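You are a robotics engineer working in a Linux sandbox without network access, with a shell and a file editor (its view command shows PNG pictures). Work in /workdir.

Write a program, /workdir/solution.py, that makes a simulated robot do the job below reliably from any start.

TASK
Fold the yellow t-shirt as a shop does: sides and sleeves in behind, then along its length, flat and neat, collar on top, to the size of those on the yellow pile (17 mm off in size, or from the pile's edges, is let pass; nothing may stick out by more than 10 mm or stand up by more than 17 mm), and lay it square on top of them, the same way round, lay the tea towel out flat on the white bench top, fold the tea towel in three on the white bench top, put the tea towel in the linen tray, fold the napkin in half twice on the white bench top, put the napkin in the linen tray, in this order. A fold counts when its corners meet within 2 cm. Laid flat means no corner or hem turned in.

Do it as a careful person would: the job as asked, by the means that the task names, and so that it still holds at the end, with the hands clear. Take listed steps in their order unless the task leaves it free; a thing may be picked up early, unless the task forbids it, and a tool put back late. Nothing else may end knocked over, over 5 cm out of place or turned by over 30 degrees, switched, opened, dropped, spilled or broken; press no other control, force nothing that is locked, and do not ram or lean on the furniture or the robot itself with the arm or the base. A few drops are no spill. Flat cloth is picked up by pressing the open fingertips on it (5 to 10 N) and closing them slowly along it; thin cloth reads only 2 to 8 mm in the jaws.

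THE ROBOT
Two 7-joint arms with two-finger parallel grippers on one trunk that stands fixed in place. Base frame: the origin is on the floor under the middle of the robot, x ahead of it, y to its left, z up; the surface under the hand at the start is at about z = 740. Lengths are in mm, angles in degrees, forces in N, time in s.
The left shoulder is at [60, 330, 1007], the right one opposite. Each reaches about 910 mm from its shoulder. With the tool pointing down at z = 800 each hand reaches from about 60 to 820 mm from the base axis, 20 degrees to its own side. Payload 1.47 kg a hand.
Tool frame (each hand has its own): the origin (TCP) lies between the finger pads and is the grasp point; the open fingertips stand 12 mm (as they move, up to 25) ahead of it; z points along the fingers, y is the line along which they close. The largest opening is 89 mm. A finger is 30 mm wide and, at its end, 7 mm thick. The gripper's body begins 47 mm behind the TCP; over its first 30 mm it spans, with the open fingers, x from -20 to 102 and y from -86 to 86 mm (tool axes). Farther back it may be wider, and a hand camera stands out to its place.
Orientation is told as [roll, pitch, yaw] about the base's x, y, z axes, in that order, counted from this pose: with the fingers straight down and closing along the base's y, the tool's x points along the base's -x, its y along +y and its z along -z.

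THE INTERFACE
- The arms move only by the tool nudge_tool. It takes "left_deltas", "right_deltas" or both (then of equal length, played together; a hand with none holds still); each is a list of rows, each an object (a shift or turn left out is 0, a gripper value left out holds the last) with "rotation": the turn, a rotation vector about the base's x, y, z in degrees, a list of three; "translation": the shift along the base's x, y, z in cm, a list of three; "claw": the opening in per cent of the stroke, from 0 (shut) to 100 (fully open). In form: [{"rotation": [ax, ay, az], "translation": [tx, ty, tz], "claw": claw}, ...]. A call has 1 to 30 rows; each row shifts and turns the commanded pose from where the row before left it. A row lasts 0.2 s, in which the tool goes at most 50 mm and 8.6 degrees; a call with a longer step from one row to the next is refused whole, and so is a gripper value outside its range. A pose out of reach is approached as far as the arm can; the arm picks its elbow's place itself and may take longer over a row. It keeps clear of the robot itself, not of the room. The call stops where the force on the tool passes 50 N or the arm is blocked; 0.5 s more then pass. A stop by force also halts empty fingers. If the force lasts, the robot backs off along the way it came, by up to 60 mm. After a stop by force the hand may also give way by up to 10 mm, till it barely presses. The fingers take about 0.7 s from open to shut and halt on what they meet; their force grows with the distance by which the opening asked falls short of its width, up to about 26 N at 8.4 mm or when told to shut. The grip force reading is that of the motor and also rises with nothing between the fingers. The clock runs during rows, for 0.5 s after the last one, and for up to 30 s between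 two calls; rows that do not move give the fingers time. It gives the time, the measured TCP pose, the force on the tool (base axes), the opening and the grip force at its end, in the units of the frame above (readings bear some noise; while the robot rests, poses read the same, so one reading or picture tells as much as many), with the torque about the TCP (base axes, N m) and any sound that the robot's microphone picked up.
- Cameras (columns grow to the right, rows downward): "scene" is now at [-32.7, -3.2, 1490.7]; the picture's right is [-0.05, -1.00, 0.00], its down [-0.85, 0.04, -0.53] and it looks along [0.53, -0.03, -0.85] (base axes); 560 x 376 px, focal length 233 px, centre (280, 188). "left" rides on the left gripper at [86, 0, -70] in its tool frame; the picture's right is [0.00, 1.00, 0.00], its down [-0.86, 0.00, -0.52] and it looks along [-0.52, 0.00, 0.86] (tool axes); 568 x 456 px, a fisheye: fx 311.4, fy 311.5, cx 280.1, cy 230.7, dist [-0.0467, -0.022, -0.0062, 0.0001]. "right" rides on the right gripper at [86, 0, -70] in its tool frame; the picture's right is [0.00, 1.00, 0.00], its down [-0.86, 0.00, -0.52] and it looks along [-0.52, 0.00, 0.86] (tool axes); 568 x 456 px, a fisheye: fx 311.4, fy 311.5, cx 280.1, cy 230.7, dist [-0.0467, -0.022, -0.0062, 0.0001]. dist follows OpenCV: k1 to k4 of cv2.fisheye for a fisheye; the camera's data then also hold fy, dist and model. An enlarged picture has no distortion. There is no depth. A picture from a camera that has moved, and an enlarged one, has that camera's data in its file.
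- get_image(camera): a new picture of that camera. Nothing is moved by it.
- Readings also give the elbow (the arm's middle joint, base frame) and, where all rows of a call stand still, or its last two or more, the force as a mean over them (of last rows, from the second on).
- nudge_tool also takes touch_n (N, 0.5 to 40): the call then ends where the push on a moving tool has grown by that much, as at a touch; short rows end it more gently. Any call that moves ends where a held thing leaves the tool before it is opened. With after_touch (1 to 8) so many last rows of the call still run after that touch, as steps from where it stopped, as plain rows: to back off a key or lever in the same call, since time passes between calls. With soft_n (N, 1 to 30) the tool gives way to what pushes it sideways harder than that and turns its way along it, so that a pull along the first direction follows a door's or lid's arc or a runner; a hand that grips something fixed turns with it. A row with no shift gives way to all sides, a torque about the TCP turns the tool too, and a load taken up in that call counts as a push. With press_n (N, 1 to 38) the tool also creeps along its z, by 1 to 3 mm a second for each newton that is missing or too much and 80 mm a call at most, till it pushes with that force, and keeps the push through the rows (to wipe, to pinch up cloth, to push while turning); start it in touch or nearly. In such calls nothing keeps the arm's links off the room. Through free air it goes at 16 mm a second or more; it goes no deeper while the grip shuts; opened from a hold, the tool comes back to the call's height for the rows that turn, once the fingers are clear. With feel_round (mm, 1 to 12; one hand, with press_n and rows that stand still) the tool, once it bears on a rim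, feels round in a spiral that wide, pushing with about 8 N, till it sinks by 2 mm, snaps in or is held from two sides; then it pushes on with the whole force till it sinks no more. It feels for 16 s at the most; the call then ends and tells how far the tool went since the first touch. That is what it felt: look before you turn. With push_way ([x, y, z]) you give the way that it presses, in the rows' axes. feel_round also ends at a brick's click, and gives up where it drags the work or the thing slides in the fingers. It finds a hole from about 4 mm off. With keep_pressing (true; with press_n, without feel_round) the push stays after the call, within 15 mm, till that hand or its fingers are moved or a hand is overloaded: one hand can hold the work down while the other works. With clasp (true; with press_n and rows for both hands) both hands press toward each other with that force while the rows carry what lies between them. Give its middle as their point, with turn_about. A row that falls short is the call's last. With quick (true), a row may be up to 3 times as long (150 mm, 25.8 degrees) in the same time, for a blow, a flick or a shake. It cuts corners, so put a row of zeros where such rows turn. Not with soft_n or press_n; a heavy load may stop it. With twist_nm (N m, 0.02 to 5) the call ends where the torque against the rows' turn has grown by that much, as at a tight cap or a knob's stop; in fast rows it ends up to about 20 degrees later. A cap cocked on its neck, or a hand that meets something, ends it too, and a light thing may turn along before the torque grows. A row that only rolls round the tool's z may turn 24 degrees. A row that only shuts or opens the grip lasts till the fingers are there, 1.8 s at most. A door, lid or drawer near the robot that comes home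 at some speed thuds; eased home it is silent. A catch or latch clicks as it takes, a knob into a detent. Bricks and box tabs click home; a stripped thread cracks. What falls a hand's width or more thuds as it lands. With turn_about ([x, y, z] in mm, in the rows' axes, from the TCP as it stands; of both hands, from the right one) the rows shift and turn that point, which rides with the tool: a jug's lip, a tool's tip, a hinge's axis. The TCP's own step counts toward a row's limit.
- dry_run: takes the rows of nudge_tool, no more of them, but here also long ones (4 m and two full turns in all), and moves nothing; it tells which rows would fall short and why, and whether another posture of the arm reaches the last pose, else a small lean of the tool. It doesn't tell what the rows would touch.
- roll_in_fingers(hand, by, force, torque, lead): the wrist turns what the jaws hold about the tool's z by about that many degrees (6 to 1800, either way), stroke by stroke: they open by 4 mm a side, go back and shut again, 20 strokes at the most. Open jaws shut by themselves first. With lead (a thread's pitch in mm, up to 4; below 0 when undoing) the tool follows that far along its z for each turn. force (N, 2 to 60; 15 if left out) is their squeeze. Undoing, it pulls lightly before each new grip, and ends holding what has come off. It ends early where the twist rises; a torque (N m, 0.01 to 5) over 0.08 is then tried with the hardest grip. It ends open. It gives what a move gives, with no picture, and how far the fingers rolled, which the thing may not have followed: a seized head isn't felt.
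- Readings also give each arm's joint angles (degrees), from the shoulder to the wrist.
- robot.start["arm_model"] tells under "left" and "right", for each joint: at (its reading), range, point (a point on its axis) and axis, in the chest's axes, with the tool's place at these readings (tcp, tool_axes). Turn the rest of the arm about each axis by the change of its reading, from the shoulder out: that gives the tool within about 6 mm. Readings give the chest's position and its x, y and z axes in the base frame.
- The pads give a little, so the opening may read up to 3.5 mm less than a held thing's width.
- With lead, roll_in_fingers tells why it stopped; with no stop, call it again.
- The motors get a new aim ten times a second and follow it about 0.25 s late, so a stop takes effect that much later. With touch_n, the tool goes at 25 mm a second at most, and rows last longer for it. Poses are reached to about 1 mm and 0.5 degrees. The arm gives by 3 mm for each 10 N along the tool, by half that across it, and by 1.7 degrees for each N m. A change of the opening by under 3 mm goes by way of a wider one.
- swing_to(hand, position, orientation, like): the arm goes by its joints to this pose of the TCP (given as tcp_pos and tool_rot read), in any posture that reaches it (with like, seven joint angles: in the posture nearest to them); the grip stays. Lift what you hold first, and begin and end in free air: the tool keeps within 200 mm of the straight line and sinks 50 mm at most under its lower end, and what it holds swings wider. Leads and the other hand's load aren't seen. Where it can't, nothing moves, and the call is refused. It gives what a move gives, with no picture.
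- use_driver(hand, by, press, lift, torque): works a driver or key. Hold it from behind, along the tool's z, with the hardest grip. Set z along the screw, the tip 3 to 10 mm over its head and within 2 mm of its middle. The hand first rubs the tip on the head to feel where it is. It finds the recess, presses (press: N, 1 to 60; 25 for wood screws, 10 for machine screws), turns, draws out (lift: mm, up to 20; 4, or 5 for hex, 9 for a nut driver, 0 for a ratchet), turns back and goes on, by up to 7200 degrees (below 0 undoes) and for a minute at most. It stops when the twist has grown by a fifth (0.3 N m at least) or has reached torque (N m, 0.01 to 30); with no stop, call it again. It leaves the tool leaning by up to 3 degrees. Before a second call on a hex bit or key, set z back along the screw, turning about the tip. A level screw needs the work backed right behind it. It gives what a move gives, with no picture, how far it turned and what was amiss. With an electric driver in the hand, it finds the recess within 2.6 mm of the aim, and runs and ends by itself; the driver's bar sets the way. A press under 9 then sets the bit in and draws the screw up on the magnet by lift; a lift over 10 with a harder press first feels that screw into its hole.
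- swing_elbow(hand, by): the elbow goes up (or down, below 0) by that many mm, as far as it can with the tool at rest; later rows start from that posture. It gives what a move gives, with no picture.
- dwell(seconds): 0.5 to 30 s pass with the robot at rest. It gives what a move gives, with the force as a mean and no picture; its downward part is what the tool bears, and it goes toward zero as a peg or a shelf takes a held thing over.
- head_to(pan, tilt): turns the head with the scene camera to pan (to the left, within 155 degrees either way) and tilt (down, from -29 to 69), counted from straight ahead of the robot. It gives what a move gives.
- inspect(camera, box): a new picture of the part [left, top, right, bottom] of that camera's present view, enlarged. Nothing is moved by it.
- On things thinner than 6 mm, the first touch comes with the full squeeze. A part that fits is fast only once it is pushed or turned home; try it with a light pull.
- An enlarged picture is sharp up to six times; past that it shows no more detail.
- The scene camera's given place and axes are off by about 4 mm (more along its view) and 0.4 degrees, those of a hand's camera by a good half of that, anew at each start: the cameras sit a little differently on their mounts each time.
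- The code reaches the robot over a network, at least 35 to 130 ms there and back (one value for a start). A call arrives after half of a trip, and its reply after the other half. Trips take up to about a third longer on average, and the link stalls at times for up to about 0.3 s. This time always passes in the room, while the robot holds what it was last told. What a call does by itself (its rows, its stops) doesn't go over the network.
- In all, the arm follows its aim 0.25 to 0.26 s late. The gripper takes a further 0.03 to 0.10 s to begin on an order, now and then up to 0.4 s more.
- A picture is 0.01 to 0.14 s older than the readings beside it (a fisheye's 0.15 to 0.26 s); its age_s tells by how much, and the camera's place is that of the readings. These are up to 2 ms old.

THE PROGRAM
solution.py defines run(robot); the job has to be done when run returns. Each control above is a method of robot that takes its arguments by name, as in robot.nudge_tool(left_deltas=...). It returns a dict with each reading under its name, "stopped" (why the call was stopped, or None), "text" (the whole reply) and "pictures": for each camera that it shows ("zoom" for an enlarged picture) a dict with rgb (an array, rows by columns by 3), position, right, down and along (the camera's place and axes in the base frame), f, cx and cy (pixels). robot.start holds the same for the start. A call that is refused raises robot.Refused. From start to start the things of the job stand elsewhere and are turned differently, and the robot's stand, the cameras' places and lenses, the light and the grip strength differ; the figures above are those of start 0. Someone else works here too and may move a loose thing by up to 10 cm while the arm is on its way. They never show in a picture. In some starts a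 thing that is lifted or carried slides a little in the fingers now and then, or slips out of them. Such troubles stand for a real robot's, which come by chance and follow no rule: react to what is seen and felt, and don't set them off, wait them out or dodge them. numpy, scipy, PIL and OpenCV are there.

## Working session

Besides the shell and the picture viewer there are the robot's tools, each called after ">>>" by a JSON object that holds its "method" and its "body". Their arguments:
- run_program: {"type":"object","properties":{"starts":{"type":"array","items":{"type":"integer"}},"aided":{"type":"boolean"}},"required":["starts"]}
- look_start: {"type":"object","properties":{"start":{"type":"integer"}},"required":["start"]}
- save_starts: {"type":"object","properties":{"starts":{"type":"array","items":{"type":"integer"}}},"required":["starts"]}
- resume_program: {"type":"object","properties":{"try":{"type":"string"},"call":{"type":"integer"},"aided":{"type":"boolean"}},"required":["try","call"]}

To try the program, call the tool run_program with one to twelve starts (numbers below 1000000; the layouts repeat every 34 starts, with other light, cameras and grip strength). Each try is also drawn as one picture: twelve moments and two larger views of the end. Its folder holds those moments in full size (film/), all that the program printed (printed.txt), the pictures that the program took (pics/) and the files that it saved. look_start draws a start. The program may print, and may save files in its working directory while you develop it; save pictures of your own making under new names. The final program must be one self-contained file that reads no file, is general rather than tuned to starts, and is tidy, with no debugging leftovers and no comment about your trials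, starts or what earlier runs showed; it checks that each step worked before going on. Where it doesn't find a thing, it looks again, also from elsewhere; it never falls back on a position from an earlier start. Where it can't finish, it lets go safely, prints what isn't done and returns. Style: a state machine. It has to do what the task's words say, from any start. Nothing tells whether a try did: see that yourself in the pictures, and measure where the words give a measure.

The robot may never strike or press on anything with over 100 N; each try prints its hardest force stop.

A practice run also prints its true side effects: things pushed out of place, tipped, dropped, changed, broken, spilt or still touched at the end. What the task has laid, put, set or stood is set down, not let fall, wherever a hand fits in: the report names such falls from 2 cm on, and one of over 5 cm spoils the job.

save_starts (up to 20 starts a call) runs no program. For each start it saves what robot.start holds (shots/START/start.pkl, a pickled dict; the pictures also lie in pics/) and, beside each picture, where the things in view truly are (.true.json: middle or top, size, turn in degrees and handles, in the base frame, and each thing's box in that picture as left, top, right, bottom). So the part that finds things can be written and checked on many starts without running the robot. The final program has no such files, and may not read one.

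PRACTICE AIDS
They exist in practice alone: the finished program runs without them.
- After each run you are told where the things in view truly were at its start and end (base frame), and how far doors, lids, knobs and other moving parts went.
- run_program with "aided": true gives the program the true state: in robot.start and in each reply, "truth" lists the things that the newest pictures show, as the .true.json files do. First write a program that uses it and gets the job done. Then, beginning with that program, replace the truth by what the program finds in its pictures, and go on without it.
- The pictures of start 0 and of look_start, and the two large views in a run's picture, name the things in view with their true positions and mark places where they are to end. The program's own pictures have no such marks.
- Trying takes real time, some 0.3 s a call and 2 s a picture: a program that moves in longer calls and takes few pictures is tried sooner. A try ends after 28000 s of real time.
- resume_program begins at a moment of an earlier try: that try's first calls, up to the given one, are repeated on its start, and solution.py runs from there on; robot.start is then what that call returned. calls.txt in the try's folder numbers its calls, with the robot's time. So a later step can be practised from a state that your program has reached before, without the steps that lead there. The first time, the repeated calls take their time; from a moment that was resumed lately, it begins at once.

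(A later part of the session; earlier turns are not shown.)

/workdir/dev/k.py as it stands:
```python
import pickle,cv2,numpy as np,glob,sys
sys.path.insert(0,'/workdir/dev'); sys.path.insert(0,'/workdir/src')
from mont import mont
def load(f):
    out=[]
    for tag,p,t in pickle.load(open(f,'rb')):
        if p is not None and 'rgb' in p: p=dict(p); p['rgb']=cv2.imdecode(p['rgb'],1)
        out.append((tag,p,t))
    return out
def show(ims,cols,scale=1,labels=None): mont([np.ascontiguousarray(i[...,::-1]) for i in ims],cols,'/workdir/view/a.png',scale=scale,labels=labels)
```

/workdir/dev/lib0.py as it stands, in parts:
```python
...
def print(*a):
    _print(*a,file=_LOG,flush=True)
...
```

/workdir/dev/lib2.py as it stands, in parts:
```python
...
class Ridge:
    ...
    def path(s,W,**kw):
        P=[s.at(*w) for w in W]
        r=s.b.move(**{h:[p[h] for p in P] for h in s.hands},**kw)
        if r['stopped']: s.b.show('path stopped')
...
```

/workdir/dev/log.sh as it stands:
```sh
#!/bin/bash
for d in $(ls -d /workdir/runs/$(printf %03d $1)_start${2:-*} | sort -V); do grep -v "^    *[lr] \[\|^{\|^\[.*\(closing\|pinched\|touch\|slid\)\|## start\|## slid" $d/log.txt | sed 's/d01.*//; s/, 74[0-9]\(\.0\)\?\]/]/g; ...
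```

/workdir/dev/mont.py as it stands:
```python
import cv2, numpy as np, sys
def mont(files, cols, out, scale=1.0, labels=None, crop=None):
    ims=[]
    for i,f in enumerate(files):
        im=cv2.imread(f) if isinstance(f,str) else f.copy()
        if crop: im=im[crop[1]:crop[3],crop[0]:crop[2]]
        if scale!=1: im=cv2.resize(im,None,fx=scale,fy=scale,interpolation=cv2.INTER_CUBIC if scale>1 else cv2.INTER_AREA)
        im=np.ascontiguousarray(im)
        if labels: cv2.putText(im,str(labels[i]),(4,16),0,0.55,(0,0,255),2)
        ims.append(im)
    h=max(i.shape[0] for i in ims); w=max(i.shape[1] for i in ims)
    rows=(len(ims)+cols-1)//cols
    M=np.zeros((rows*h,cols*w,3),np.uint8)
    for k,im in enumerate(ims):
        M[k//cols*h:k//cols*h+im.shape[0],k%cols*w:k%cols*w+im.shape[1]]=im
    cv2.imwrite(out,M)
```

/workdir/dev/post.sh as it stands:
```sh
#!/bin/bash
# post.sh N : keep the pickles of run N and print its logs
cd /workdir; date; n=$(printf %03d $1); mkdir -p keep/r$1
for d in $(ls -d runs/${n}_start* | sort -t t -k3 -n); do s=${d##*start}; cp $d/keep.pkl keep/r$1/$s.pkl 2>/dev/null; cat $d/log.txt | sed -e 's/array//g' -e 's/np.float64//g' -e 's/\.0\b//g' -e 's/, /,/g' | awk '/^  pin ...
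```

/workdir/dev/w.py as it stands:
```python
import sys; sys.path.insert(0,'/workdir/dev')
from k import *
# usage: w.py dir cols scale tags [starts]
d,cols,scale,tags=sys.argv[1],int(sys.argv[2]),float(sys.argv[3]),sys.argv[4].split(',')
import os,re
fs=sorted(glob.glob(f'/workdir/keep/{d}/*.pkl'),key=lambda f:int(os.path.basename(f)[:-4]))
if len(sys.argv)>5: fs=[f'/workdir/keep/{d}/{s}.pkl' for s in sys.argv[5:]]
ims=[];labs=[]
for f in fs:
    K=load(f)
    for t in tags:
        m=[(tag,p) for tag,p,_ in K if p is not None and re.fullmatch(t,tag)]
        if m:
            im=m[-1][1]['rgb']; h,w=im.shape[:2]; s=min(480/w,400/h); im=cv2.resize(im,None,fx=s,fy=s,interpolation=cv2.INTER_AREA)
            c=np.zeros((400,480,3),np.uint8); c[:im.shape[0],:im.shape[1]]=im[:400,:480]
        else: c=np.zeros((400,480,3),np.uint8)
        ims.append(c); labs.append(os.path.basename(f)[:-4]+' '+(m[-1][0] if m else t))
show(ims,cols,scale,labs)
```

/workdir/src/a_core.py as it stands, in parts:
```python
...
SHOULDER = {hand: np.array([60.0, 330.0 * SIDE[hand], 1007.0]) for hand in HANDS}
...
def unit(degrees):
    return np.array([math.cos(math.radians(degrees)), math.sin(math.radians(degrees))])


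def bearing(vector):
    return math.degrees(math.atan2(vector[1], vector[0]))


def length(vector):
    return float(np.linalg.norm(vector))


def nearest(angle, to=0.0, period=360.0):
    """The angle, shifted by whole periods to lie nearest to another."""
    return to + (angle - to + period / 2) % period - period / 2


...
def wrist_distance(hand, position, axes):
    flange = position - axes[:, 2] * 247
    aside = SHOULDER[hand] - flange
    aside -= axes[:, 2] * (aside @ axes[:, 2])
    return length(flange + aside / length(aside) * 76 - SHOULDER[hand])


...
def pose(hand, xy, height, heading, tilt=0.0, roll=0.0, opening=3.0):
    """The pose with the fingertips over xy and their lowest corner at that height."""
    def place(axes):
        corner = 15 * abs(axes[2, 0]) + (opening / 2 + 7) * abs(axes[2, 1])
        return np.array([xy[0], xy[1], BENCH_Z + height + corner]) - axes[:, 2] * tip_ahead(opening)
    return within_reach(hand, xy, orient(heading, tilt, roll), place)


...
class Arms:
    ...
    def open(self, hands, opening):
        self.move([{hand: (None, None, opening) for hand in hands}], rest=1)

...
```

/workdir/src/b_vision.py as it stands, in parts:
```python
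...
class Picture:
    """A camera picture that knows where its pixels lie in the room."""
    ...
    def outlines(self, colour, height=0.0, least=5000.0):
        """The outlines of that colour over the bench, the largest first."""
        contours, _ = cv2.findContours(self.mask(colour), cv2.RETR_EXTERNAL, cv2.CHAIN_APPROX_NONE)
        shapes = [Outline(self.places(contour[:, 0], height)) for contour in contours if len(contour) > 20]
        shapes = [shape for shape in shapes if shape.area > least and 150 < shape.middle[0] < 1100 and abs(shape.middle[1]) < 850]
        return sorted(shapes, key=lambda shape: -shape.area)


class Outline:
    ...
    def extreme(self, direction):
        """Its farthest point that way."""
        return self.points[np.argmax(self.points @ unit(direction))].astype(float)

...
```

```bash
cd /workdir && dev/post.sh 24 | grep -v '^   push' | cut -c1-260; python3 dev/w.py r24 6 0.55 'laid:r,patted:r' 2>&1 | tail -3
```

```text
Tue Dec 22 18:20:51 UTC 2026

L 0 {} p(l3.2 r4) p(l5.6 r4)
 two [92/776] (445,168) -0.5deg 440x172 [([-88., 87.]),([-86., 86.]),([-86., 86.])]
 route (631,-315) 1.9deg 217x181 (660,-204) 8.0deg 217x181
 parked [109/836] (665,-208) 8.5deg 220x180 [([665,-208,771],7),([670,-201,751],5)] p(l6.6 r7)
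  laid [157/1283] pile (667,-201) 5.0deg 229x189 seen ([-8,-10],4.9) cor [[-122,77],[-110,-99],[90,-112],[70,110]] top 36
  patted [189/1392] pile (668,-203) 6.0deg 229x189 seen ([-8,-9],4) cor [[-123,79],[-112,-97],[90,-104],[81,95]] top 32
 home True (631,-315) 1.9deg 217x181
  back [206/1462] pile (665,-316) 2.0deg 229x189 seen ([-10,-9],4.2) cor [[-123,79],[-112,-97],[89,-104],[80,94]] top 32

L 1 {'FOLD_TOE': 0,'PAT_IN': 6} p(l3.4 r3.2) p(l4.1 r3.8)
 two [84/758] (450,24) -0.3deg 442x176 [([-88., 89.]),([-88., 89.]),([-86., 86.])]
 route (771,-314) 21.7deg 219x182 (630,-196) 0.0deg 219x182
 off (639,-210) 3.4deg 220x181
 parked [110/814] (634,-201) 0.8deg 221x183 [([634,-204,771],0),([640,-198,750],-2)] p(l7.3 r8.5)
  SHORT [148/1215] fold proached as far as the arm can: row 5 (row 5: the arm would meet the other arm; short by 10 mm and 3 degrees) right_tcp_pos: [485.8,-276.4,880.7] right_tool_rot: [-29.9,0.2,91] right_ft_force: [-0.9,-0.3,-1.1
  laid [156/1232] pile (634,-205) 1.0deg 229x189 seen ([-1,3],0.9) cor [[-110,91],[-112,-79],[88,-106],[87,110]] top 32
  patted [189/1341] pile (633,-203) 2.0deg 229x189 seen ([-2,5],1.7) cor [[-115,91],[-112,-80],[93,-99],[84,112]] top 30
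 home True (771,-314) 21.7deg 219x182
  back [237/1491] pile (771,-309) 21.0deg 229x189 seen ([7,-1],2.3) cor [[-107,85],[-103,-87],[101,-105],[92,107]] top 32

L 2 {'FOLD_TOE': 16} p(l3 r3.7) p(l3.1 r3.9)
 two [87/748] (446,120) -0.1deg 437x180 [([-85., 90.]),([-93., 90.]),([-83., 90.])]
 route (753,-270) -9.4deg 217x179 (660,-196) -8.0deg 217x179
 off (676,-208) -8.6deg 217x179
 parked [114/806] (664,-198) -9.8deg 216x180 [([665,-200,771],-10),([672,-195,750],-12)] p(l6.9 r6.9)
  laid [156/1150] pile (665,-200) -10.0deg 229x189 seen ([-13,1],3.3) cor [[-116,-87],[90,-78],[73,109],[-115,95]] top 33
  patted [186/1268] pile (665,-199) -9.0deg 229x189 seen ([-12,-1],0.8) cor [[-120,-88],[88,-83],[68,106],[-121,92]] top 32
 home True (753,-270) -9.4deg 217x179
  back [216/1367] pile (759,-271) -10.0deg 229x189 seen ([-6,-5],3.7) cor [[-110,-94],[98,-85],[74,106],[-113,88]] top 31

L 3 {'FOLD_INSET': 11,'PAT_IN': 10} p(l3.3 r4.2) p(l3.6 r3.8)
 two [85/712] (443,75) 0.0deg 441x176 [([-89., 89.]),([-88., 89.]),([-88., 86.])]
 route (647,-354) 0.3deg 220x182 (660,-188) 0.0deg 220x182
 off (662,-204) 0.4deg 220x182
 parked [113/774] (662,-193) 0.5deg 220x181 [([660,-193,771],-1),([666,-187,750],-4)] p(l7.2 r7.7)
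  laid [159/1136] pile (660,-193) -1.0deg 229x189 seen ([-2,-6],1.7) cor [[-112,83],[-112,-91],[93,-104],[89,95]] top 36
  patted [193/1257] pile (662,-190) 0.0deg 229x189 seen ([-4,-9],2.2) cor [[-118,80],[-115,-95],[91,-100],[88,91]] top 35
 home True (647,-354) 0.3deg 220x182
  back [211/1327] pile (658,-357) 0.0deg 229x189 seen ([-4,-8],1.9) cor [[-118,80],[-114,-95],[92,-99],[87,92]] top 35

L 4 {'FOLD_INSET': 25,'PATF': 0} p(l5.1 r3.7) p(l3.5 r3.8)
 two [88/758] (494,22) -0.8deg 440x183 [([-91., 89.]),([-93., 92.]),([-90., 93.])]
 route (827,-337) -6.9deg 222x183 (645,-204) -4.0deg 222x183
 off (657,-212) -5.6deg 221x184
 parked [116/815] (650,-210) -3.3deg 224x183 [([650,-209,771],-5),([657,-205,750],-8)] p(l7.3 r7.3)
  laid [165/1235] pile (650,-209) -5.0deg 229x189 seen ([-6,1],2.1) cor [[-108,-98],[98,-90],[86,106],[-118,82]] top 39
  patted [183/1289] pile (649,-207) -4.0deg 229x189 seen ([-5,0],1.4) cor [[-109,-97],[98,-90],[87,103],[-116,83]] top 39
 home True (827,-337) -6.9deg 222x183
  back [234/1442] pile (832,-328) -4.0deg 229x189 seen ([7,-7],3.1) cor [[-106,76],[-96,-104],[111,-95],[99,99]] top 39

L 5 {'LIFT_SPEED': 70,'PAT_IN': 6} p(l4.7 r4) p(l5.3 r3.7)
 two [95/766] (444,70) -0.2deg 441x178 [([-89., 90.]),([-89., 89.]),([-86., 88.])]
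 route (793,-231) -3.9deg 216x178 (675,-164) -4.0deg 216x178
 off (686,-172) -4.0deg 217x178
 parked [122/823] (681,-168) -4.1deg 218x178 [([681,-170,771],-6),([689,-165,750],-8)] p(l7.2 r7.9)
  laid [174/1288] pile (681,-170) -6.0deg 229x189 seen ([-4,-1],1.4) cor [[-102,-94],[88,-104],[86,100],[-115,88]] top 36
  patted [207/1390] pile (679,-166) -5.0deg 229x189 seen ([-2,1],0.3) cor [[-103,-92],[93,-100],[89,101],[-113,90]] top 34
 home True (793,-231) -3.9deg 216x178
  back [239/1482] pile (799,-227) -2.0deg 229x189 seen ([5,-1],1) cor [[-107,87],[-98,-95],[101,-103],[94,100]] top 33

L 6 {'SIDE_TAPER': {1: 3,-1: 2}} p(l4.1 r3.3) p(l6.1 r2.5)
 two [93/653] (499,20) -1.2deg 445x181 [([-95., 95.]),([-91., 91.]),([-82., 85.])]
 route (810,-400) 9.3deg 220x182 (675,-196) 8.0deg 220x182
 off (684,-210) 8.3deg 221x182
 parked [122/718] (678,-203) 8.0deg 220x181 [([680,-203,771],7),([686,-197,750],4)] p(l7.7 r5.1)
  laid [167/1053] pile (680,-203) 7.0deg 229x189 seen ([-8,2],4.3) cor [[-116,93],[-107,-99],[100,-77],[89,101]] top 38
  patted [199/1174] pile (679,-201) 7.0deg 229x189 seen ([-7,0],3.6) cor [[-119,90],[-108,-101],[100,-79],[90,98]] top 37
 home True (810,-400) 9.3deg 220x182
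  back [236/1312] pile (813,-390) 9.0deg 229x189 seen ([-1,-2],3.7) cor [[-110,89],[-102,-100],[108,-82],[97,96]] top 37

L 7 {'SIDE_TAPER': {1: 4,-1: 3},'SIDE_FOLD': 82,'PATF': 0} p(l3.6 r3.8) p(l3.1 r3.6)
 two [85/689] (448,119) -0.0deg 445x180 [([-100., 100.]),([-92., 92.]),([-75., 78.])]
 route (639,-357) 9.4deg 220x182 (660,-204) 8.0deg 220x182
 off (661,-223) 9.2deg 222x182
 parked [110/748] (661,-210) 8.3deg 220x181 [([660,-209,771],7),([665,-204,750],4)] p(l7.1 r6.9)
  laid [156/1071] pile (660,-209) 7.0deg 229x189 seen ([-5,-3],1.6) cor [[-113,89],[-112,-94],[105,-69],[93,87]] top 36
  patted [175/1125] pile (659,-207) 7.0deg 229x189 seen ([-5,-3],1.2) cor [[-113,88],[-111,-95],[105,-70],[93,87]] top 36
 home True (639,-357) 9.4deg 220x182
  back [194/1196] pile (665,-355) 9.0deg 229x189 seen ([-7,-4],1.7) cor [[-113,89],[-113,-94],[104,-71],[94,86]] top 36

L 9 {'FOLD_SPEED': 45,'PAT_AHEAD': 90} p(l5.1 r3.9) p(l3.3 r4.1)
 two [88/766] (445,121) -1.3deg 436x172 [([-87., 86.]),([-87., 86.]),([-86., 86.])]
 route (766,-290) -23.0deg 218x182 (645,-188) -12.0deg 218x182
 off (663,-201) -13.4deg 219x183
 parked [114/821] (652,-192) -12.4deg 220x183 [([650,-193,771],-12),([658,-189,750],-15)] p(l7.2 r7.9)
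  laid [163/1248] pile (650,-194) -12.0deg 229x189 seen ([-6,8],2.5) cor [[-112,-85],[101,-76],[81,109],[-119,86]] top 42
  patted [195/1355] pile (649,-191) -11.0deg 229x189 seen ([-8,8],2.2) cor [[-113,-86],[99,-78],[87,96],[-117,92]] top 41
 home True (766,-290) -23.0deg 218x182
  back [228/1472] pile (777,-285) -18.0deg 229x189 seen ([-3,5],2.8) cor [[-107,-89],[105,-77],[92,96],[-112,90]] top 41

L 11 {'FOLD_DRAG': 40,'FOLD_TOE': 16,'PAT_IN': 14} p(l3.7 r3.3) p(l3.1 r5.2)
 two [94/804] (447,18) 0.4deg 438x171 [([-88., 88.]),([-85., 86.]),([-85., 84.])]
 route (689,-430) -1.9deg 220x183 (630,-212) -4.0deg 220x183
 off (635,-229) -3.2deg 221x182
 parked [122/862] (633,-216) -2.9deg 223x183 [([634,-216,771],-5),([640,-211,750],-7)] p(l8.8 r7.4)
  laid [167/1293] pile (634,-216) -5.0deg 229x189 seen ([-10,1],1.5) cor [[-108,-91],[101,-84],[78,100],[-115,82]] top 38
  patted [200/1397] pile (633,-213) -4.0deg 229x189 seen ([-8,-3],0.2) cor [[-110,-90],[100,-85],[90,87],[-115,83]] top 38
 home True (689,-430) -1.9deg 220x183
  back [235/1502] pile (692,-429) -2.0deg 229x189 seen ([-8,-13],0.5) cor [[-116,71],[-110,-102],[101,-97],[83,84]] top 37

L 12 {'FOLD_ROLL': 62,'FOLD_INSET': 12,'FOLD_DRAG': 0} p(l3 r3.6) p(l4.7 r5.4)
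 two [90/749] (442,120) -0.3deg 437x175 [([-88., 89.]),([-88., 88.]),([-86., 86.])]
 route (730,-324) 34.0deg 217x180 (660,-260) 8.0deg 217x180
 off (674,-278) 16.2deg 218x180
 parked [117/803] (663,-265) 11.7deg 218x179 [([661,-263,771],10),([666,-256,750],8)] p(l7.3 r7.1)
  laid [163/1157] pile (661,-263) 10.0deg 229x189 seen ([-3,-3],2.8) cor [[-115,82],[-111,-91],[102,-91],[79,104]] top 34
  patted [195/1282] pile (661,-262) 10.0deg 229x189 seen ([0,2],0.3) cor [[-111,90],[-110,-84],[102,-88],[94,90]] top 34
 home True (730,-324) 34.0deg 217x180
  back [227/1373] pile (732,-318) 32.0deg 229x189 seen ([1,-2],2.3) cor [[-105,92],[-108,-82],[106,-90],[86,103]] top 33

L 31 {'FOLD_OPENING': 72,'FOLD_HANG': 189,'FOLD_TOE': 0,'PAT_IN': 10,'PAT_AHEAD': 90} p(l3.4 r4) p(l3.3 r4.1)
 two [88/776] (543,120) 0.3deg 439x180 [([-86., 91.]),([-93., 91.]),([-84., 88.])]
 route (881,-225) 5.1deg 222x183 (705,-100) 4.0deg 222x183
 parked [107/816] (712,-104) 2.7deg 222x183 [([714,-105,771],2),([720,-99,750],0)] p(l7 r8.4)
  laid [157/1240] pile (714,-105) 2.0deg 229x189 seen ([-7,4],0.3) cor [[-120,90],[-118,-92],[91,-97],[81,105]] top 33
  patted [189/1353] pile (715,-103) 3.0deg 229x189 seen ([-10,-2],2.5) cor [[-124,79],[-120,-105],[94,-95],[67,107]] top 37
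 home True (881,-225) 5.1deg 222x183
  back [234/1506] pile (882,-213) 4.0deg 229x189 seen ([1,-10],4.4) cor [[-113,69],[-105,-115],[108,-102],[81,104]] top 35
```

View /workdir/view/a.png

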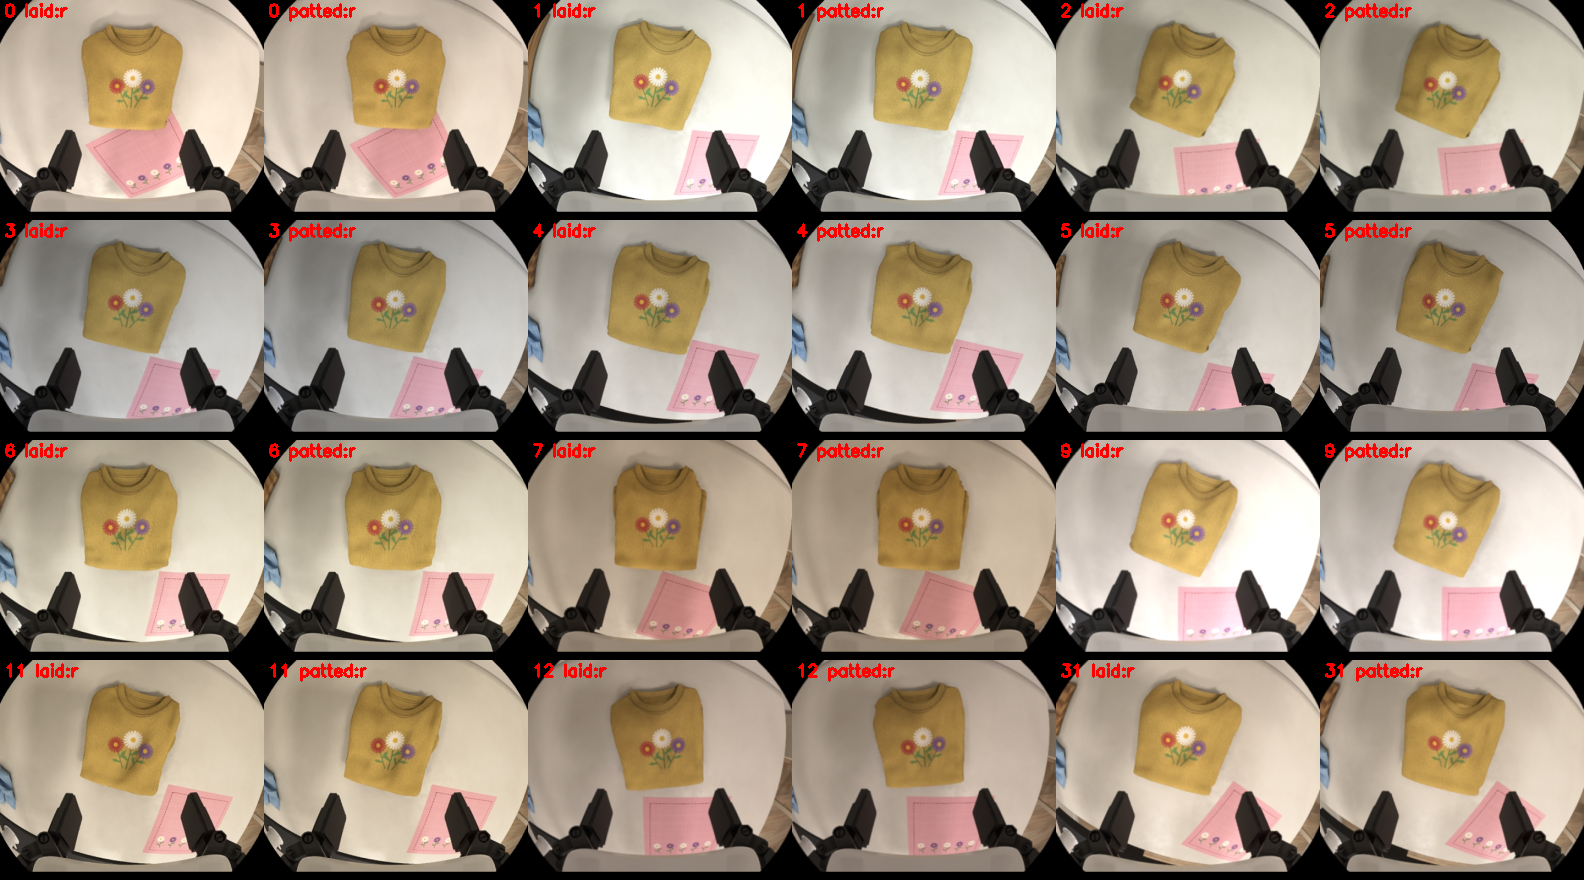

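```bash
cd /workdir; ls keep keep/r19 | head -60; ls keep/r19/* | head -30; cat dev/w.py; cat dev/k.py | head -40; cat dev/lib3.py
```

```text
keep:
014_start62
014_start63
017_start12
017_start28
017_start7
r18
r19
r21
r23
r24
s20

keep/r19:
019_start0
019_start10
019_start11
019_start12
019_start15
019_start17
019_start2
019_start21
019_start29
019_start3
019_start5
019_start8
keep/r19/019_start0:
calls.txt
film
film.png
log.txt
pics
printed.txt
solution.py

keep/r19/019_start10:
calls.txt
film
film.png
log.txt
pics
printed.txt
solution.py

keep/r19/019_start11:
calls.txt
film
film.png
log.txt
pics
printed.txt
solution.py

keep/r19/019_start12:
calls.txt
film
import sys; sys.path.insert(0,'/workdir/dev')
from k import *
# usage: w.py dir cols scale tags [starts]
d,cols,scale,tags=sys.argv[1],int(sys.argv[2]),float(sys.argv[3]),sys.argv[4].split(',')
import os,re
fs=sorted(glob.glob(f'/workdir/keep/{d}/*.pkl'),key=lambda f:int(os.path.basename(f)[:-4]))
if len(sys.argv)>5: fs=[f'/workdir/keep/{d}/{s}.pkl' for s in sys.argv[5:]]
ims=[];labs=[]
for f in fs:
    K=load(f)
    for t in tags:
        m=[(tag,p) for tag,p,_ in K if p is not None and re.fullmatch(t,tag)]
        if m:
            im=m[-1][1]['rgb']; h,w=im.shape[:2]; s=min(480/w,400/h); im=cv2.resize(im,None,fx=s,fy=s,interpolation=cv2.INTER_AREA)
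            c=np.zeros((400,480,3),np.uint8); c[:im.shape[0],:im.shape[1]]=im[:400,:480]
        else: c=np.zeros((400,480,3),np.uint8)
        ims.append(c); labs.append(os.path.basename(f)[:-4]+' '+(m[-1][0] if m else t))
show(ims,cols,scale,labs)
import pickle,cv2,numpy as np,glob,sys
sys.path.insert(0,'/workdir/dev'); sys.path.insert(0,'/workdir/src')
from mont import mont
def load(f):
    out=[]
    for tag,p,t in pickle.load(open(f,'rb')):
        if p is not None and 'rgb' in p: p=dict(p); p['rgb']=cv2.imdecode(p['rgb'],1)
        out.append((tag,p,t))
    return out
def show(ims,cols,scale=1,labels=None): mont([np.ascontiguousarray(i[...,::-1]) for i in ims],cols,'/workdir/view/a.png',scale=scale,labels=labels)
def pinch_rows(op,thick,step=9,lead=6):
    n=max(1,round((op-4)/step))
    return [Z0]*lead+[{'claw':float(v)/.89,'translation':[0,0,-.01]} for v in np.linspace(op,5+thick*.6,n+1)[1:]]+[{'translation':[0,0,-.01]}]
def grab(b,G,op,thick=1,force=6.5,clear=3,swing=True,hover=70,tries=3,low=.6,keep=50):
    """G: hand -> (xy,heading,tilt)"""
    todo=dict(G); out=''
    for n in range(tries):
        P=lambda z:{h:(*pose(h,xy,z,hd,t,0,op),op/.89) for h,(xy,hd,t) in todo.items()}
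        if swing and n==0:
            for h,(p,R,_) in P(hover).items(): go(b,h,p,R)
            b.move(**P(hover),hold=2)
        else: b.move(**P(hover if n==0 else 35),speed=240,hold=2)
        b.move(**P(thick+clear),speed=130,hold=2)
        b.call('nudge_tool',**{h+'_deltas':pinch_rows(op,thick,lead=6+clear//3) for h in todo},press_n=force)
        b.call('nudge_tool',**{h+'_deltas':[Z0,{'claw':0},Z0] for h in todo},press_n=2.5)
        out+=' '+'/'.join(f"{h[0]}{b.r[h+'_gripper_width']}" for h in todo)
        todo={h:g for h,g in todo.items() if b.r[h+'_gripper_width']<low}
        if not todo: break
        b.move(**{h:(b.pos(h)+[0,0,6],None,25) for h in todo},hold=1); op=min(op,keep)
    print('   grab',out); return not todo
def seed(b,m,phi,hands,s,c,back,op=89,thick=1,force=2.5):
    P=lambda d,z:{h:(*pose(h,m+dirv(phi)*sg*d,z,phi+(0 if sg>0 else 180),-8,0,op),op/.89) for h,sg in hands.items()}
    for h,(p,R,_) in P(s+25,80).items(): go(b,h,p,R)
    b.move(**P(s,45),hold=1); b.move(**P(s,thick+3),speed=130,hold=2)
    R={}
    for h,sg in hands.items():
        d=np.r_[dirv(phi)*sg,0]; n=max(1,round(c/5)); k=round(back/5)
        R[h+'_deltas']=[Z0]*7+[{'translation':(-d*c/n/10).tolist()}]*n+[Z0]+[{'translation':(d*back/max(k,1)/10).tolist()}]*k+[Z0]
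    b.call('nudge_tool',**R,press_n=force)
    b.move(**{h:[(b.pos(h)+[0,0,40],),(b.pos(h)+[*(dirv(phi)*sg*90),130],)] for h,sg in hands.items()},speed=200)
def part(b,hands=HANDS):
    b.move(**{h:(b.pos(h)+[0,SIDE[h]*70,60],) for h in hands},speed=240); stow(b,hands)
def ridge_grab(g,m,phi,op,**kw):
    return grab(g.b,{h:(np.array(m)+dirv(phi+90)*o,phi+rel,t) for h,(o,rel,t) in g.hands.items()},op,**kw)
def look(b,name,tag,dx=170,dy=200,zoom=True):
    b.pic(); t=b.truth(name)[0]; c=np.array(t['own_corners'])
    if zoom: lookat(b,*t['centre'][:2],dx,dy)
    print(' #',tag,round(b.r['clock']),c.astype(int).tolist(),'top',int(t['top_z']-740),'open',t['lies_open']); return c[:,:2]
def dist(c,i,j): return round(float(np.linalg.norm(c[i]-c[j])))
def spread(c): return max(dist(c,i,j) for i in range(4) for j in range(4))
```

```bash
cd /workdir && for s in 0 2 3 5 8 10 11 12 15 17 21 29; do cat runs/019_start$s/log.txt | sed -e 's/array//g' -e 's/np.float64//g' -e 's/\.0\b//g' -e 's/, /,/g' | grep -E '^L|gaps|spread|DCBA|EXC' | tr -s ' ' | tr '\n' '|' | cut -c1-420; echo; done; head -c 1500 runs/019_start11/log.txt
```

```text
L 0 {}| DCBA along [ 25. 17. 100. 143.] across [-154. 139. 143. -85.]| DCBA along [-253. -161. 161. -116.] across [ 40. -71. -49. 4.]| gaps 21 19| spread 36| spread 166 off [ 25. -10.]|

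L 2 {'d': 14,'opb': 50,'nop': 70,'op3': 48,'two': 36}| DCBA along [ 22. 18. 144. 170.] across [-149. 141. 150. -129.]| DCBA along [-172. 45. 153. -121.] across [-46. -51. -65. -46.]| gaps 6 8| spread 39| spread 149 off [30. 37.]|

L 3 {'lean': -20,'nop': 80,'op3': 66,'nd': 22,'nop3': 66,'in': 20}| DCBA along [ 33. 19. 151. 143.] across [-162. 128. 133. -142.]| DCBA along [-168. 39. 167. -110.] across [-36. -12. -42. -61.]| gaps 6 2| spread 40| spread 168 off [18. -7.]|

L 5 {'rel': 60,'up': 1,'nop': 88,'op': 76,'r3': -20,'mid': 40}| DCBA along [ 26. 34. 135. 160.] across [-147. 145. 149. -134.]| DCBA along [-200. 78. 149. -124.] across [-68. -55. -60. 7.]|

L 8 {'drag': 50,'nop': 70,'ninset': 48,'op3': 64,'f2': 9.5,'in': 8}| DCBA along [ 29. 16. 146. 168.] across [-156. 134. 151. -131.]| DCBA along [-281. -167. 169. -59.] across [-39. 70. -10. -56.]| gaps 12 11| spread 26| spread 221 off [-27. -47.]|

L 10 {'tw': 30,'nop': 80,'ninset': 20,'r3': 20,'nroll': 50}| DCBA along [ 26. 21. 146. 126.] across [-156. 141. 125. -76.]| DCBA along [-164. 44. 144. -126.] across [-86. 37. -63. -20.]| gaps 5 6| spread 8| spread 186 off [-18. 4.]|

L 11 {'v': 240,'nop': 74,'two': 40,'op3': 70,'nd': 10,'nop3': 48,'in': 26}| DCBA along [ 22. 19. 147. 116.] across [-152. 143. 138. -141.]| DCBA along [-144. 147. 149. -123.] across [ 61. 57. -66. -46.]|

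L 12 {'rel': 14,'up': 1,'nop': 88,'nop2': 84,'op': 76,'r3': -20}| DCBA along [ 32. 31. 140. 156.] across [-145. 147. 146. -122.]| DCBA along [-84. 83. 167. -94.] across [-131. 16. -56. 23.]|

L 15 {'d': 12,'opb': 46,'drag': 0,'nop': 70,'op3': 44,'nroll': 20,'in': 8}| DCBA along [ 38. 13. 110. 131.] across [-166. 126. 149. -131.]| DCBA along [-231. -168. 156. -124.] across [-158. -73. -53. -45.]| gaps 17 4| spread 8| spread 238 off [-23. -60.]|

L 17 {'tw': -30,'nop': 80,'nop2': 80,'mid': 66,'op3': 80,'in': 24}| DCBA along [ 24. 14. 148. 148.] across [-154. 138. 137. -65.]| DCBA along [-136. 150. 166. -102.] across [ 16. 65. -59. -94.]| gaps 5 4| spread 25| spread 172 off [-10. -19.]|

L 21 {'lean': -35,'nop': 74,'two': 34,'nop2': 80,'f2': 9.5,'r3': 20}| DCBA along [ -5. -4. 136. 152.] across [-145. 144. 142. -140.]| DCBA along [-162. -28. 162. -105.] across [ 0. 73. -33. -100.]|

L 29 {'rel': 60,'up': 20,'nop': 88,'ninset': 48,'mid': 30,'nd': 22,'nop3': 72}| DCBA along [ 25. 18. 145. 145.] across [-153. 138. 126. -82.]| DCBA along [-156. -29. 166. -116.] across [ 22. -4. -52. -82.]|

L 11 {'v': 240, 'nop': 74, 'two': 40, 'op3': 70, 'nd': 10, 'nop3': 48, 'in': 26}
[14.5 real 81] closing stop=None
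     l [ 500.1  480.1 1030. ] [  0.1  -0.1 180. ] F [-0.2 -0.4  0.4] w 88.6 0.0 q [-10  -3  -9 109   0  73 -19]
     r [478.5 -29.5 767.4] [ -0.3   0.3 179.9] F [-0.8 -0.2  5.9] w 7.1 1.8 q [ 37  26  -1 119   1  35  35]
[15.9 real 128] pinched stop=None
     l [ 500.2  480.2 1030. ] [  0.1  -0.1 180. ] F [0.5 0.  0.6] w 88.6 0.1 q [-10  -3  -9 109   0  73 -19]
     r [478.4 -29.5 767.4] [ -0.1   0.1 179.9] F [0.5 0.2 2.5] w 4.1 27.5 q [ 37  26  -1 118   1  35  35]
   grab  r2.7
   grab  l10.1
 # tri 70 [[585, 112, 741], [359, 295, 741], [534, -24, 741], [346, -189, 746]] top 31 open 0.59
   grab  l0.0 l2.4
   stop stopped in row 1 (left hand): the force on the tool changed by as much as was asked; the c
 # laid 111 [[346, -79, 748], [367, 214, 741], [734, 159, 741], [760, -104, 741]] top 20 open 0.93
   sides [294, 371, 264, 415]
   grab  l2.1/r2.3
 # three 150 [[363, -86, 743], [390, 208, 741], [517, 190, 759], [457, -85, 744]] top 31 open 0.33
   DCBA along [ 22.  19. 147. 116.] across [-152.  143.  138. -141.]
   grab  l11.5
 # in tray 179 [[431, 723, 749], [718, 679, 746], [703, 557, 748], [437, 615, 749]] top 30 open 0.34
   DCBA along [-144.  147.  149. -123.] across [ 61.  57. -66. -46.]
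 # slid 200 [[290, 117, 740], [288, -153, 740], [557, -145, 740], [559, 107, 740]] top 0 open 1.0
   grab  l0.1/r0.0 l0.0/r0.0 l2.1/r0.0
real 1182
```

```bash
cd /workdir && ls keep/r19/019_start11/pics | grep png; for s in 0 2 3 5 8 10 11 12 15 17 21 29; do echo $s $(grep -A1 '# laid' runs/019_start$s/log.txt | tr -s ' ' | tr '\n' ' ') $(grep '# tri' runs/019_start$s/log.txt | cut -d' ' -f5-16); done; cat dev/v.py
```

```text
000_left.png
000_right.png
000_scene.png
005_scene.png
038_scene.png
039_zoom.png
063_scene.png
064_zoom.png
081_scene.png
082_zoom.png
097_scene.png
098_zoom.png
100_scene.png
109_scene.png
0 # laid 105 [[329, -85, 745], [342, 207, 741], [768, 172, 741], [762, -111, 741]] top 12 open 0.98 sides [292, 427, 283, 434] [[518, 154, 741], [341, 280, 742], [562, -20, 741], [348, -189, 743]]
2 # laid 107 [[331, -101, 748], [336, 192, 741], [767, 170, 741], [764, -109, 741]] top 11 open 0.98 sides [293, 432, 279, 433] [[468, 184, 741], [335, 251, 748], [583, -33, 741], [346, -172, 743]]
3 # laid 111 [[343, -115, 748], [348, 169, 764], [768, 166, 741], [773, -110, 741]] top 24 open 0.97 sides [284, 420, 276, 430] [[561, 123, 741], [323, 262, 741], [566, -51, 741], [342, -187, 748]]
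5 # laid 106 [[335, -114, 748], [329, 178, 741], [754, 172, 741], [763, -108, 741]] top 11 open 0.97 sides [292, 425, 280, 428] [[563, 105, 741], [350, 300, 741], [552, -20, 741], [348, -198, 746]]
8 # laid 104 [[356, -84, 750], [369, 205, 750], [800, 175, 741], [789, -107, 741]] top 12 open 0.99 sides [289, 432, 282, 434] [[488, 180, 741], [342, 276, 749], [583, -39, 741], [349, -178, 748]]
10 # laid 101 [[342, -93, 749], [355, 201, 741], [785, 165, 747], [771, -112, 741]] top 14 open 0.99 sides [294, 432, 277, 429] [[567, 102, 741], [351, 297, 741], [545, -16, 741], [348, -200, 746]]
11 # laid 111 [[346, -79, 748], [367, 214, 741], [734, 159, 741], [760, -104, 741]] top 20 open 0.93 sides [294, 371, 264, 415] [[585, 112, 741], [359, 295, 741], [534, -24, 741], [346, -189, 746]]
12 # laid 117 [[342, -95, 748], [366, 194, 741], [802, 157, 741], [782, -130, 741]] top 9 open 1.0 sides [290, 438, 288, 441] [[506, 168, 741], [362, 283, 741], [570, -19, 741], [348, -175, 746]]
15 # laid 112 [[317, -86, 750], [335, 204, 741], [751, 171, 741], [743, -106, 741]] top 18 open 0.95 sides [291, 417, 277, 426] [[548, 122, 741], [309, 255, 741], [552, -22, 741], [347, -199, 744]]
17 # laid 103 [[342, -88, 746], [350, 204, 745], [769, 168, 741], [773, -94, 741]] top 17 open 0.95 sides [292, 421, 262, 431] [[488, 188, 741], [334, 258, 758], [583, -28, 741], [349, -172, 745]]
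21 # laid 98 [[347, -121, 749], [344, 169, 748], [769, 164, 741], [779, -110, 747]] top 16 open 0.98 sides [290, 425, 274, 432] [[493, 194, 741], [334, 262, 758], [577, -40, 741], [345, -164, 744]]
29 # laid 102 [[327, -69, 745], [349, 218, 741], [771, 168, 741], [761, -105, 741]] top 13 open 0.97 sides [288, 425, 273, 435] [[470, 192, 741], [323, 265, 764], [580, -26, 741], [349, -172, 746]]
# v.py cols scale kinds[:lo:hi] rundir-globs...   (kinds e.g. zoom,left)
import sys,glob,os; sys.path.insert(0,'/workdir/dev')
from mont import mont
cols=int(sys.argv[1]); sc=float(sys.argv[2]); spec=sys.argv[3].split(':'); kinds=spec[0].split(',')
F=[];L=[]
for r in sys.argv[4:]:
    a=r.split('_')
    for d in sorted(glob.glob(f'/workdir/runs/{int(a[0]):03d}_start'+(a[1] if len(a)>1 else '*')),key=lambda d:int(d.split('start')[1].split('_')[0])):
        fs=[f for f in sorted(glob.glob(d+'/pics/*.png'),key=lambda f:int(os.path.basename(f).split('_')[0])) if os.path.basename(f)[:-4].split('_')[1] in kinds and int(os.path.basename(f).split('_')[0])>0]
        if len(spec)==2: fs=[fs[int(i)] for i in spec[1].split(',') if -len(fs)<=int(i)<len(fs)]
        elif len(spec)==3: fs=fs[int(spec[1]) if spec[1] else None:int(spec[2]) if spec[2] else None]
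        for f in fs: F.append(f); L.append(d.split('start')[1]+':'+os.path.basename(f).split('_')[0])
mont(F,cols,'/workdir/view/a.png',scale=sc,labels=L); print(len(F))
```

```bash
cd /workdir && python3 - <<'E'
import sys,glob,os; sys.path.insert(0,'dev')
from mont import mont
F=[];L=[]
for s in [0,2,3,5,8,10,12,29]:
    fs=sorted(glob.glob(f'keep/r19/019_start{s}/pics/*_zoom.png'))
    for f in fs[:3]: F.append(f); L.append(f'{s}:'+os.path.basename(f)[:3])
mont(F,6,'view/a.png',scale=0.36,labels=L)
import cv2; print(cv2.imread(F[0]).shape,cv2.imread('view/a.png').shape)
E
```

```text
(376, 560, 3) (540, 1212, 3)
```

View /workdir/view/a.png

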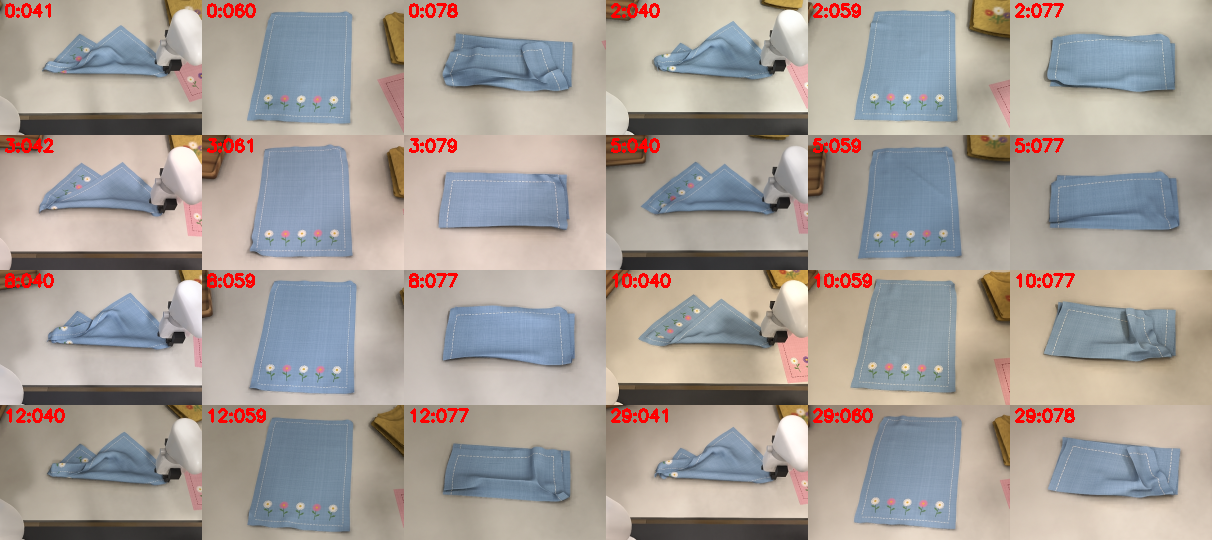

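```bash
cd /workdir && python3 - <<'E'
import sys,glob,os; sys.path.insert(0,'dev')
from mont import mont
F=[];L=[]
for s in [0,2,3,8,10,15,17]:
    fs=sorted(glob.glob(f'keep/r19/019_start{s}/pics/*_zoom.png'))
    for f in fs[4:6]: F.append(f); L.append(f'{s}:'+os.path.basename(f)[:3])
for s in [11,17]:
    fs=sorted(glob.glob(f'keep/r19/019_start{s}/pics/*_zoom.png')); F.append(fs[3]); L.append(f'{s} tray')
mont(F,4,'view/a.png',scale=0.6,labels=L)
E
for s in 0 2 3 8 10 15 17; do echo $s $(grep -B1 -E '# fold[12]' runs/019_start$s/log.txt | sed 's/, /,/g' | tr -s ' ' | tr '\n' ' '); done
```

```text
0 grab l1.4/r2.1 # fold1 217 [[298,-34,740],[311,-17,745],[563,-11,741],[551,4,741]] top 17 open 0.4 -- grab l2.3 # fold2 246 [[454,-9,740],[419,1,740],[452,-8,741],[446,16,741]] top 27 open 0.2
2 grab l1.6/r2.1 # fold1 228 [[285,-35,740],[287,-41,740],[554,-8,741],[546,-7,740]] top 7 open 0.46 -- r [396.5 -10.3 843. ] [-36.9 -14.9 107.7] F [-0.3 1.3 -0.9] w 2.9 28.3 q [ 49 6 4 157 27 -24 102] # fold2 264 [[438,-13,740],[419,-22,741],[440,-18,741],[451,0,741]] top 23 open 0.21
3 grab l1.5/r1.5 # fold1 235 [[284,-7,740],[286,-13,740],[556,-11,741],[554,-10,740]] top 7 open 0.43 -- grab l2.0 # fold2 263 [[447,14,741],[437,3,740],[433,-7,741],[454,27,741]] top 36 open 0.19
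8 grab l1.8/r1.8 # fold1 225 [[287,-6,740],[293,-16,740],[562,-8,743],[556,-17,740]] top 12 open 0.44 -- grab l1.9 # fold2 252 [[450,-5,742],[430,-22,740],[436,-15,743],[438,-15,740]] top 16 open 0.22
10 grab l1.6/r1.6 # fold1 231 [[285,-18,740],[288,-22,740],[558,-7,741],[554,-12,740]] top 7 open 0.43 -- grab l2.3 # fold2 260 [[441,-8,741],[436,-13,740],[437,-9,741],[439,-6,741]] top 18 open 0.22
15 grab l1.7/r1.5 # fold1 234 [[283,-10,740],[295,-22,740],[557,-9,741],[553,-9,740]] top 16 open 0.44 -- grab l1.9 # fold2 261 [[437,-9,740],[430,-11,740],[430,-13,741],[431,-7,741]] top 15 open 0.22
17 grab l1.7/r1.9 # fold1 222 [[282,-2,740],[283,-7,749],[552,-14,740],[549,-16,740]] top 9 open 0.43 -- grab l2.1 # fold2 251 [[437,10,748],[432,1,741],[425,-12,746],[429,-4,747]] top 20 open 0.21
```

View /workdir/view/a.png

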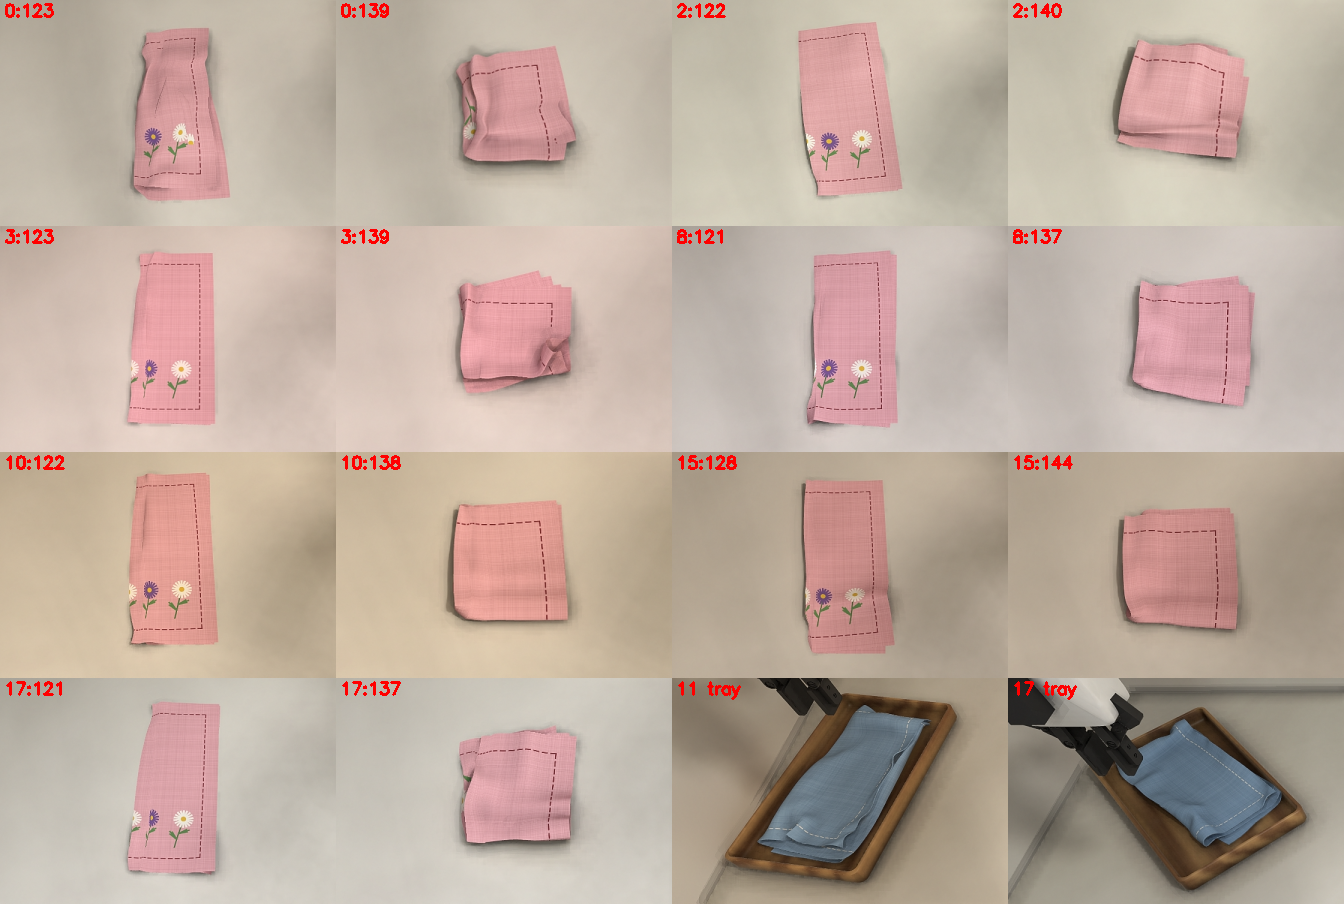

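```bash
cd /workdir && cat > dev/t5.py <<'E'
import sys; sys.path.insert(0,'/workdir/dev')
from k import *
exec(open('/workdir/src/a_core.py').read()+open('/workdir/src/b_vision.py').read())
np.set_printoptions(precision=0,suppress=True,linewidth=200)
import pickle
ims=[]
for f in sorted(glob.glob('/workdir/keep/s20/*'))[:12]:
    K=load(f if f.endswith('pkl') else f+'/keep.pkl')
    if not ims: print([t for t,_,_ in K])
    for tag,p,t in K:
        if p is None or not t: continue
        tw=[x for x in t if x['name']=='tea towel']
        if 'towel' in tag and tw:
            P=Picture(p); c=np.array(tw[0]['own_corners'])[:,:2]
            o=P.outlines('blue',5)
            if o: o=o[0]; print(tag,'A',o.extreme(-135)-c[3],'C',o.extreme(60)-c[1],o.extreme(75)-c[1],'mid',o.middle-c[3],round(o.area)); ims.append(p['rgb'])
show(ims[:3],3,0.8)
T=pickle.load(open('/workdir/dev/truth34.pkl','rb'))
print(type(T), list(T[0].keys()) if isinstance(T[0],dict) else T[0][:1])
E
python3 dev/t5.py
```

```text
['scene', 'stowl', 'stowr', 'shirt', 'napkin', 'towel', 'pile', 'tray', 'shirt+', 'shirt-', 'tray', 'napkin+', 'napkin-', 'pile0', 'pilez0', 'pile1', 'pilez1', 'T']
towel A [-3. -5.] C [14. 19.] [13. 20.] mid [ 82. 103.] 37033
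towel A [-9.  1.] C [15. 16.] [14. 17.] mid [ 79. 104.] 36869
towel A [9. 6.] C [34. 33.] [33. 34.] mid [ 99. 111.] 37058
towel A [ 6. -4.] C [25. 12.] [24. 12.] mid [ 92. 100.] 36662
towel A [ 5. -0.] C [26. 23.] [25. 23.] mid [ 92. 106.] 36989
towel A [0. 4.] C [23. 23.] [20. 25.] mid [ 87. 109.] 37398
towel A [ 1. -2.] C [26. 14.] [25. 15.] mid [ 88. 103.] 37144
towel A [-4. -2.] C [16. 16.] [14. 17.] mid [ 81. 103.] 37068
towel A [-2. -7.] C [20.  6.] [19.  7.] mid [84. 96.] 36404
towel A [-1. -7.] C [18. 11.] [17. 11.] mid [85. 98.] 36385
towel A [ 0. -8.] C [21. 10.] [20. 11.] mid [87. 97.] 36949
towel A [-9.  3.] C [13. 24.] [12. 24.] mid [ 77. 108.] 36852
<class 'dict'> ['white bench top', 'tray', 'napkin', 'yellow t-shirt', 'folded yellow t-shirt', 'linen tray', 'tea towel']
```

```bash
cd /workdir && cat > dev/t6.py <<'E'
import pickle
exec(open('/workdir/src/a_core.py').read()+open('/workdir/src/b_vision.py').read())
T=pickle.load(open('/workdir/dev/truth34.pkl','rb'))
print(T[0]['linen tray'],T[0]['tray'])
for L in range(34):
    t=T[L]['linen tray']; t=t[0] if isinstance(t,list) else t
    c=np.array(t['centre'][:2]); out=bearing(c-SHOULDER['left'][:2]); d=nearest(t['yaw']+90,out,180); d2=nearest(t['yaw'],out,180)
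    r=[]
    for xy,h,hd,ro in ((c+unit(d)*120,12,d-90,0),(c-unit(d)*185,310,d-90,0),(c+unit(d)*185,310,d+90,0),(c-unit(d)*120,12,d+90,0)):
        p,ax=pose('left',xy,h,hd); r.append((round(math.degrees(math.acos(-ax[2,2]))),round(wrist_distance('left',p,ax))))
    print(L,c,t.get('size'),'dist',round(length(c-SHOULDER['left'][:2])),'out',round(out),'axis-out',round(d-out),r)
E
python3 dev/t6.py
```

```text
{'name': 'linen tray', 'centre': [602.0, 702.0, 755.0], 'size': [350.0, 210.0, 30.0], 'yaw': -95.0, 'tilt': 0, 'foot_top_z': [740.0, 770.0], 'box': [536, 137, 594, 272]} {'name': 'tray', 'top': [602.0, 702.0, 745.0], 'size': [338.0, 198.0], 'yaw': -95.0}
0 [602. 702.] [350.0, 210.0, 30.0] dist 657 out 34 axis-out -39 [(12, 623), (0, 551), (38, 622), (0, 494)]
1 [652. 369.] [350.0, 210.0, 30.0] dist 593 out 4 axis-out 82 [(0, 545), (0, 609), (6, 622), (0, 513)]
2 [704. 574.] [350.0, 210.0, 30.0] dist 689 out 21 axis-out -28 [(22, 625), (0, 554), (50, 623), (0, 509)]Traceback (most recent call last):
  File "/workdir/dev/t6.py", line 6, in <module>
    t=T[L]['linen tray']; t=t[0] if isinstance(t,list) else t
      ~~~~^^^^^^^^^^^^^^
KeyError: 'linen tray'
```

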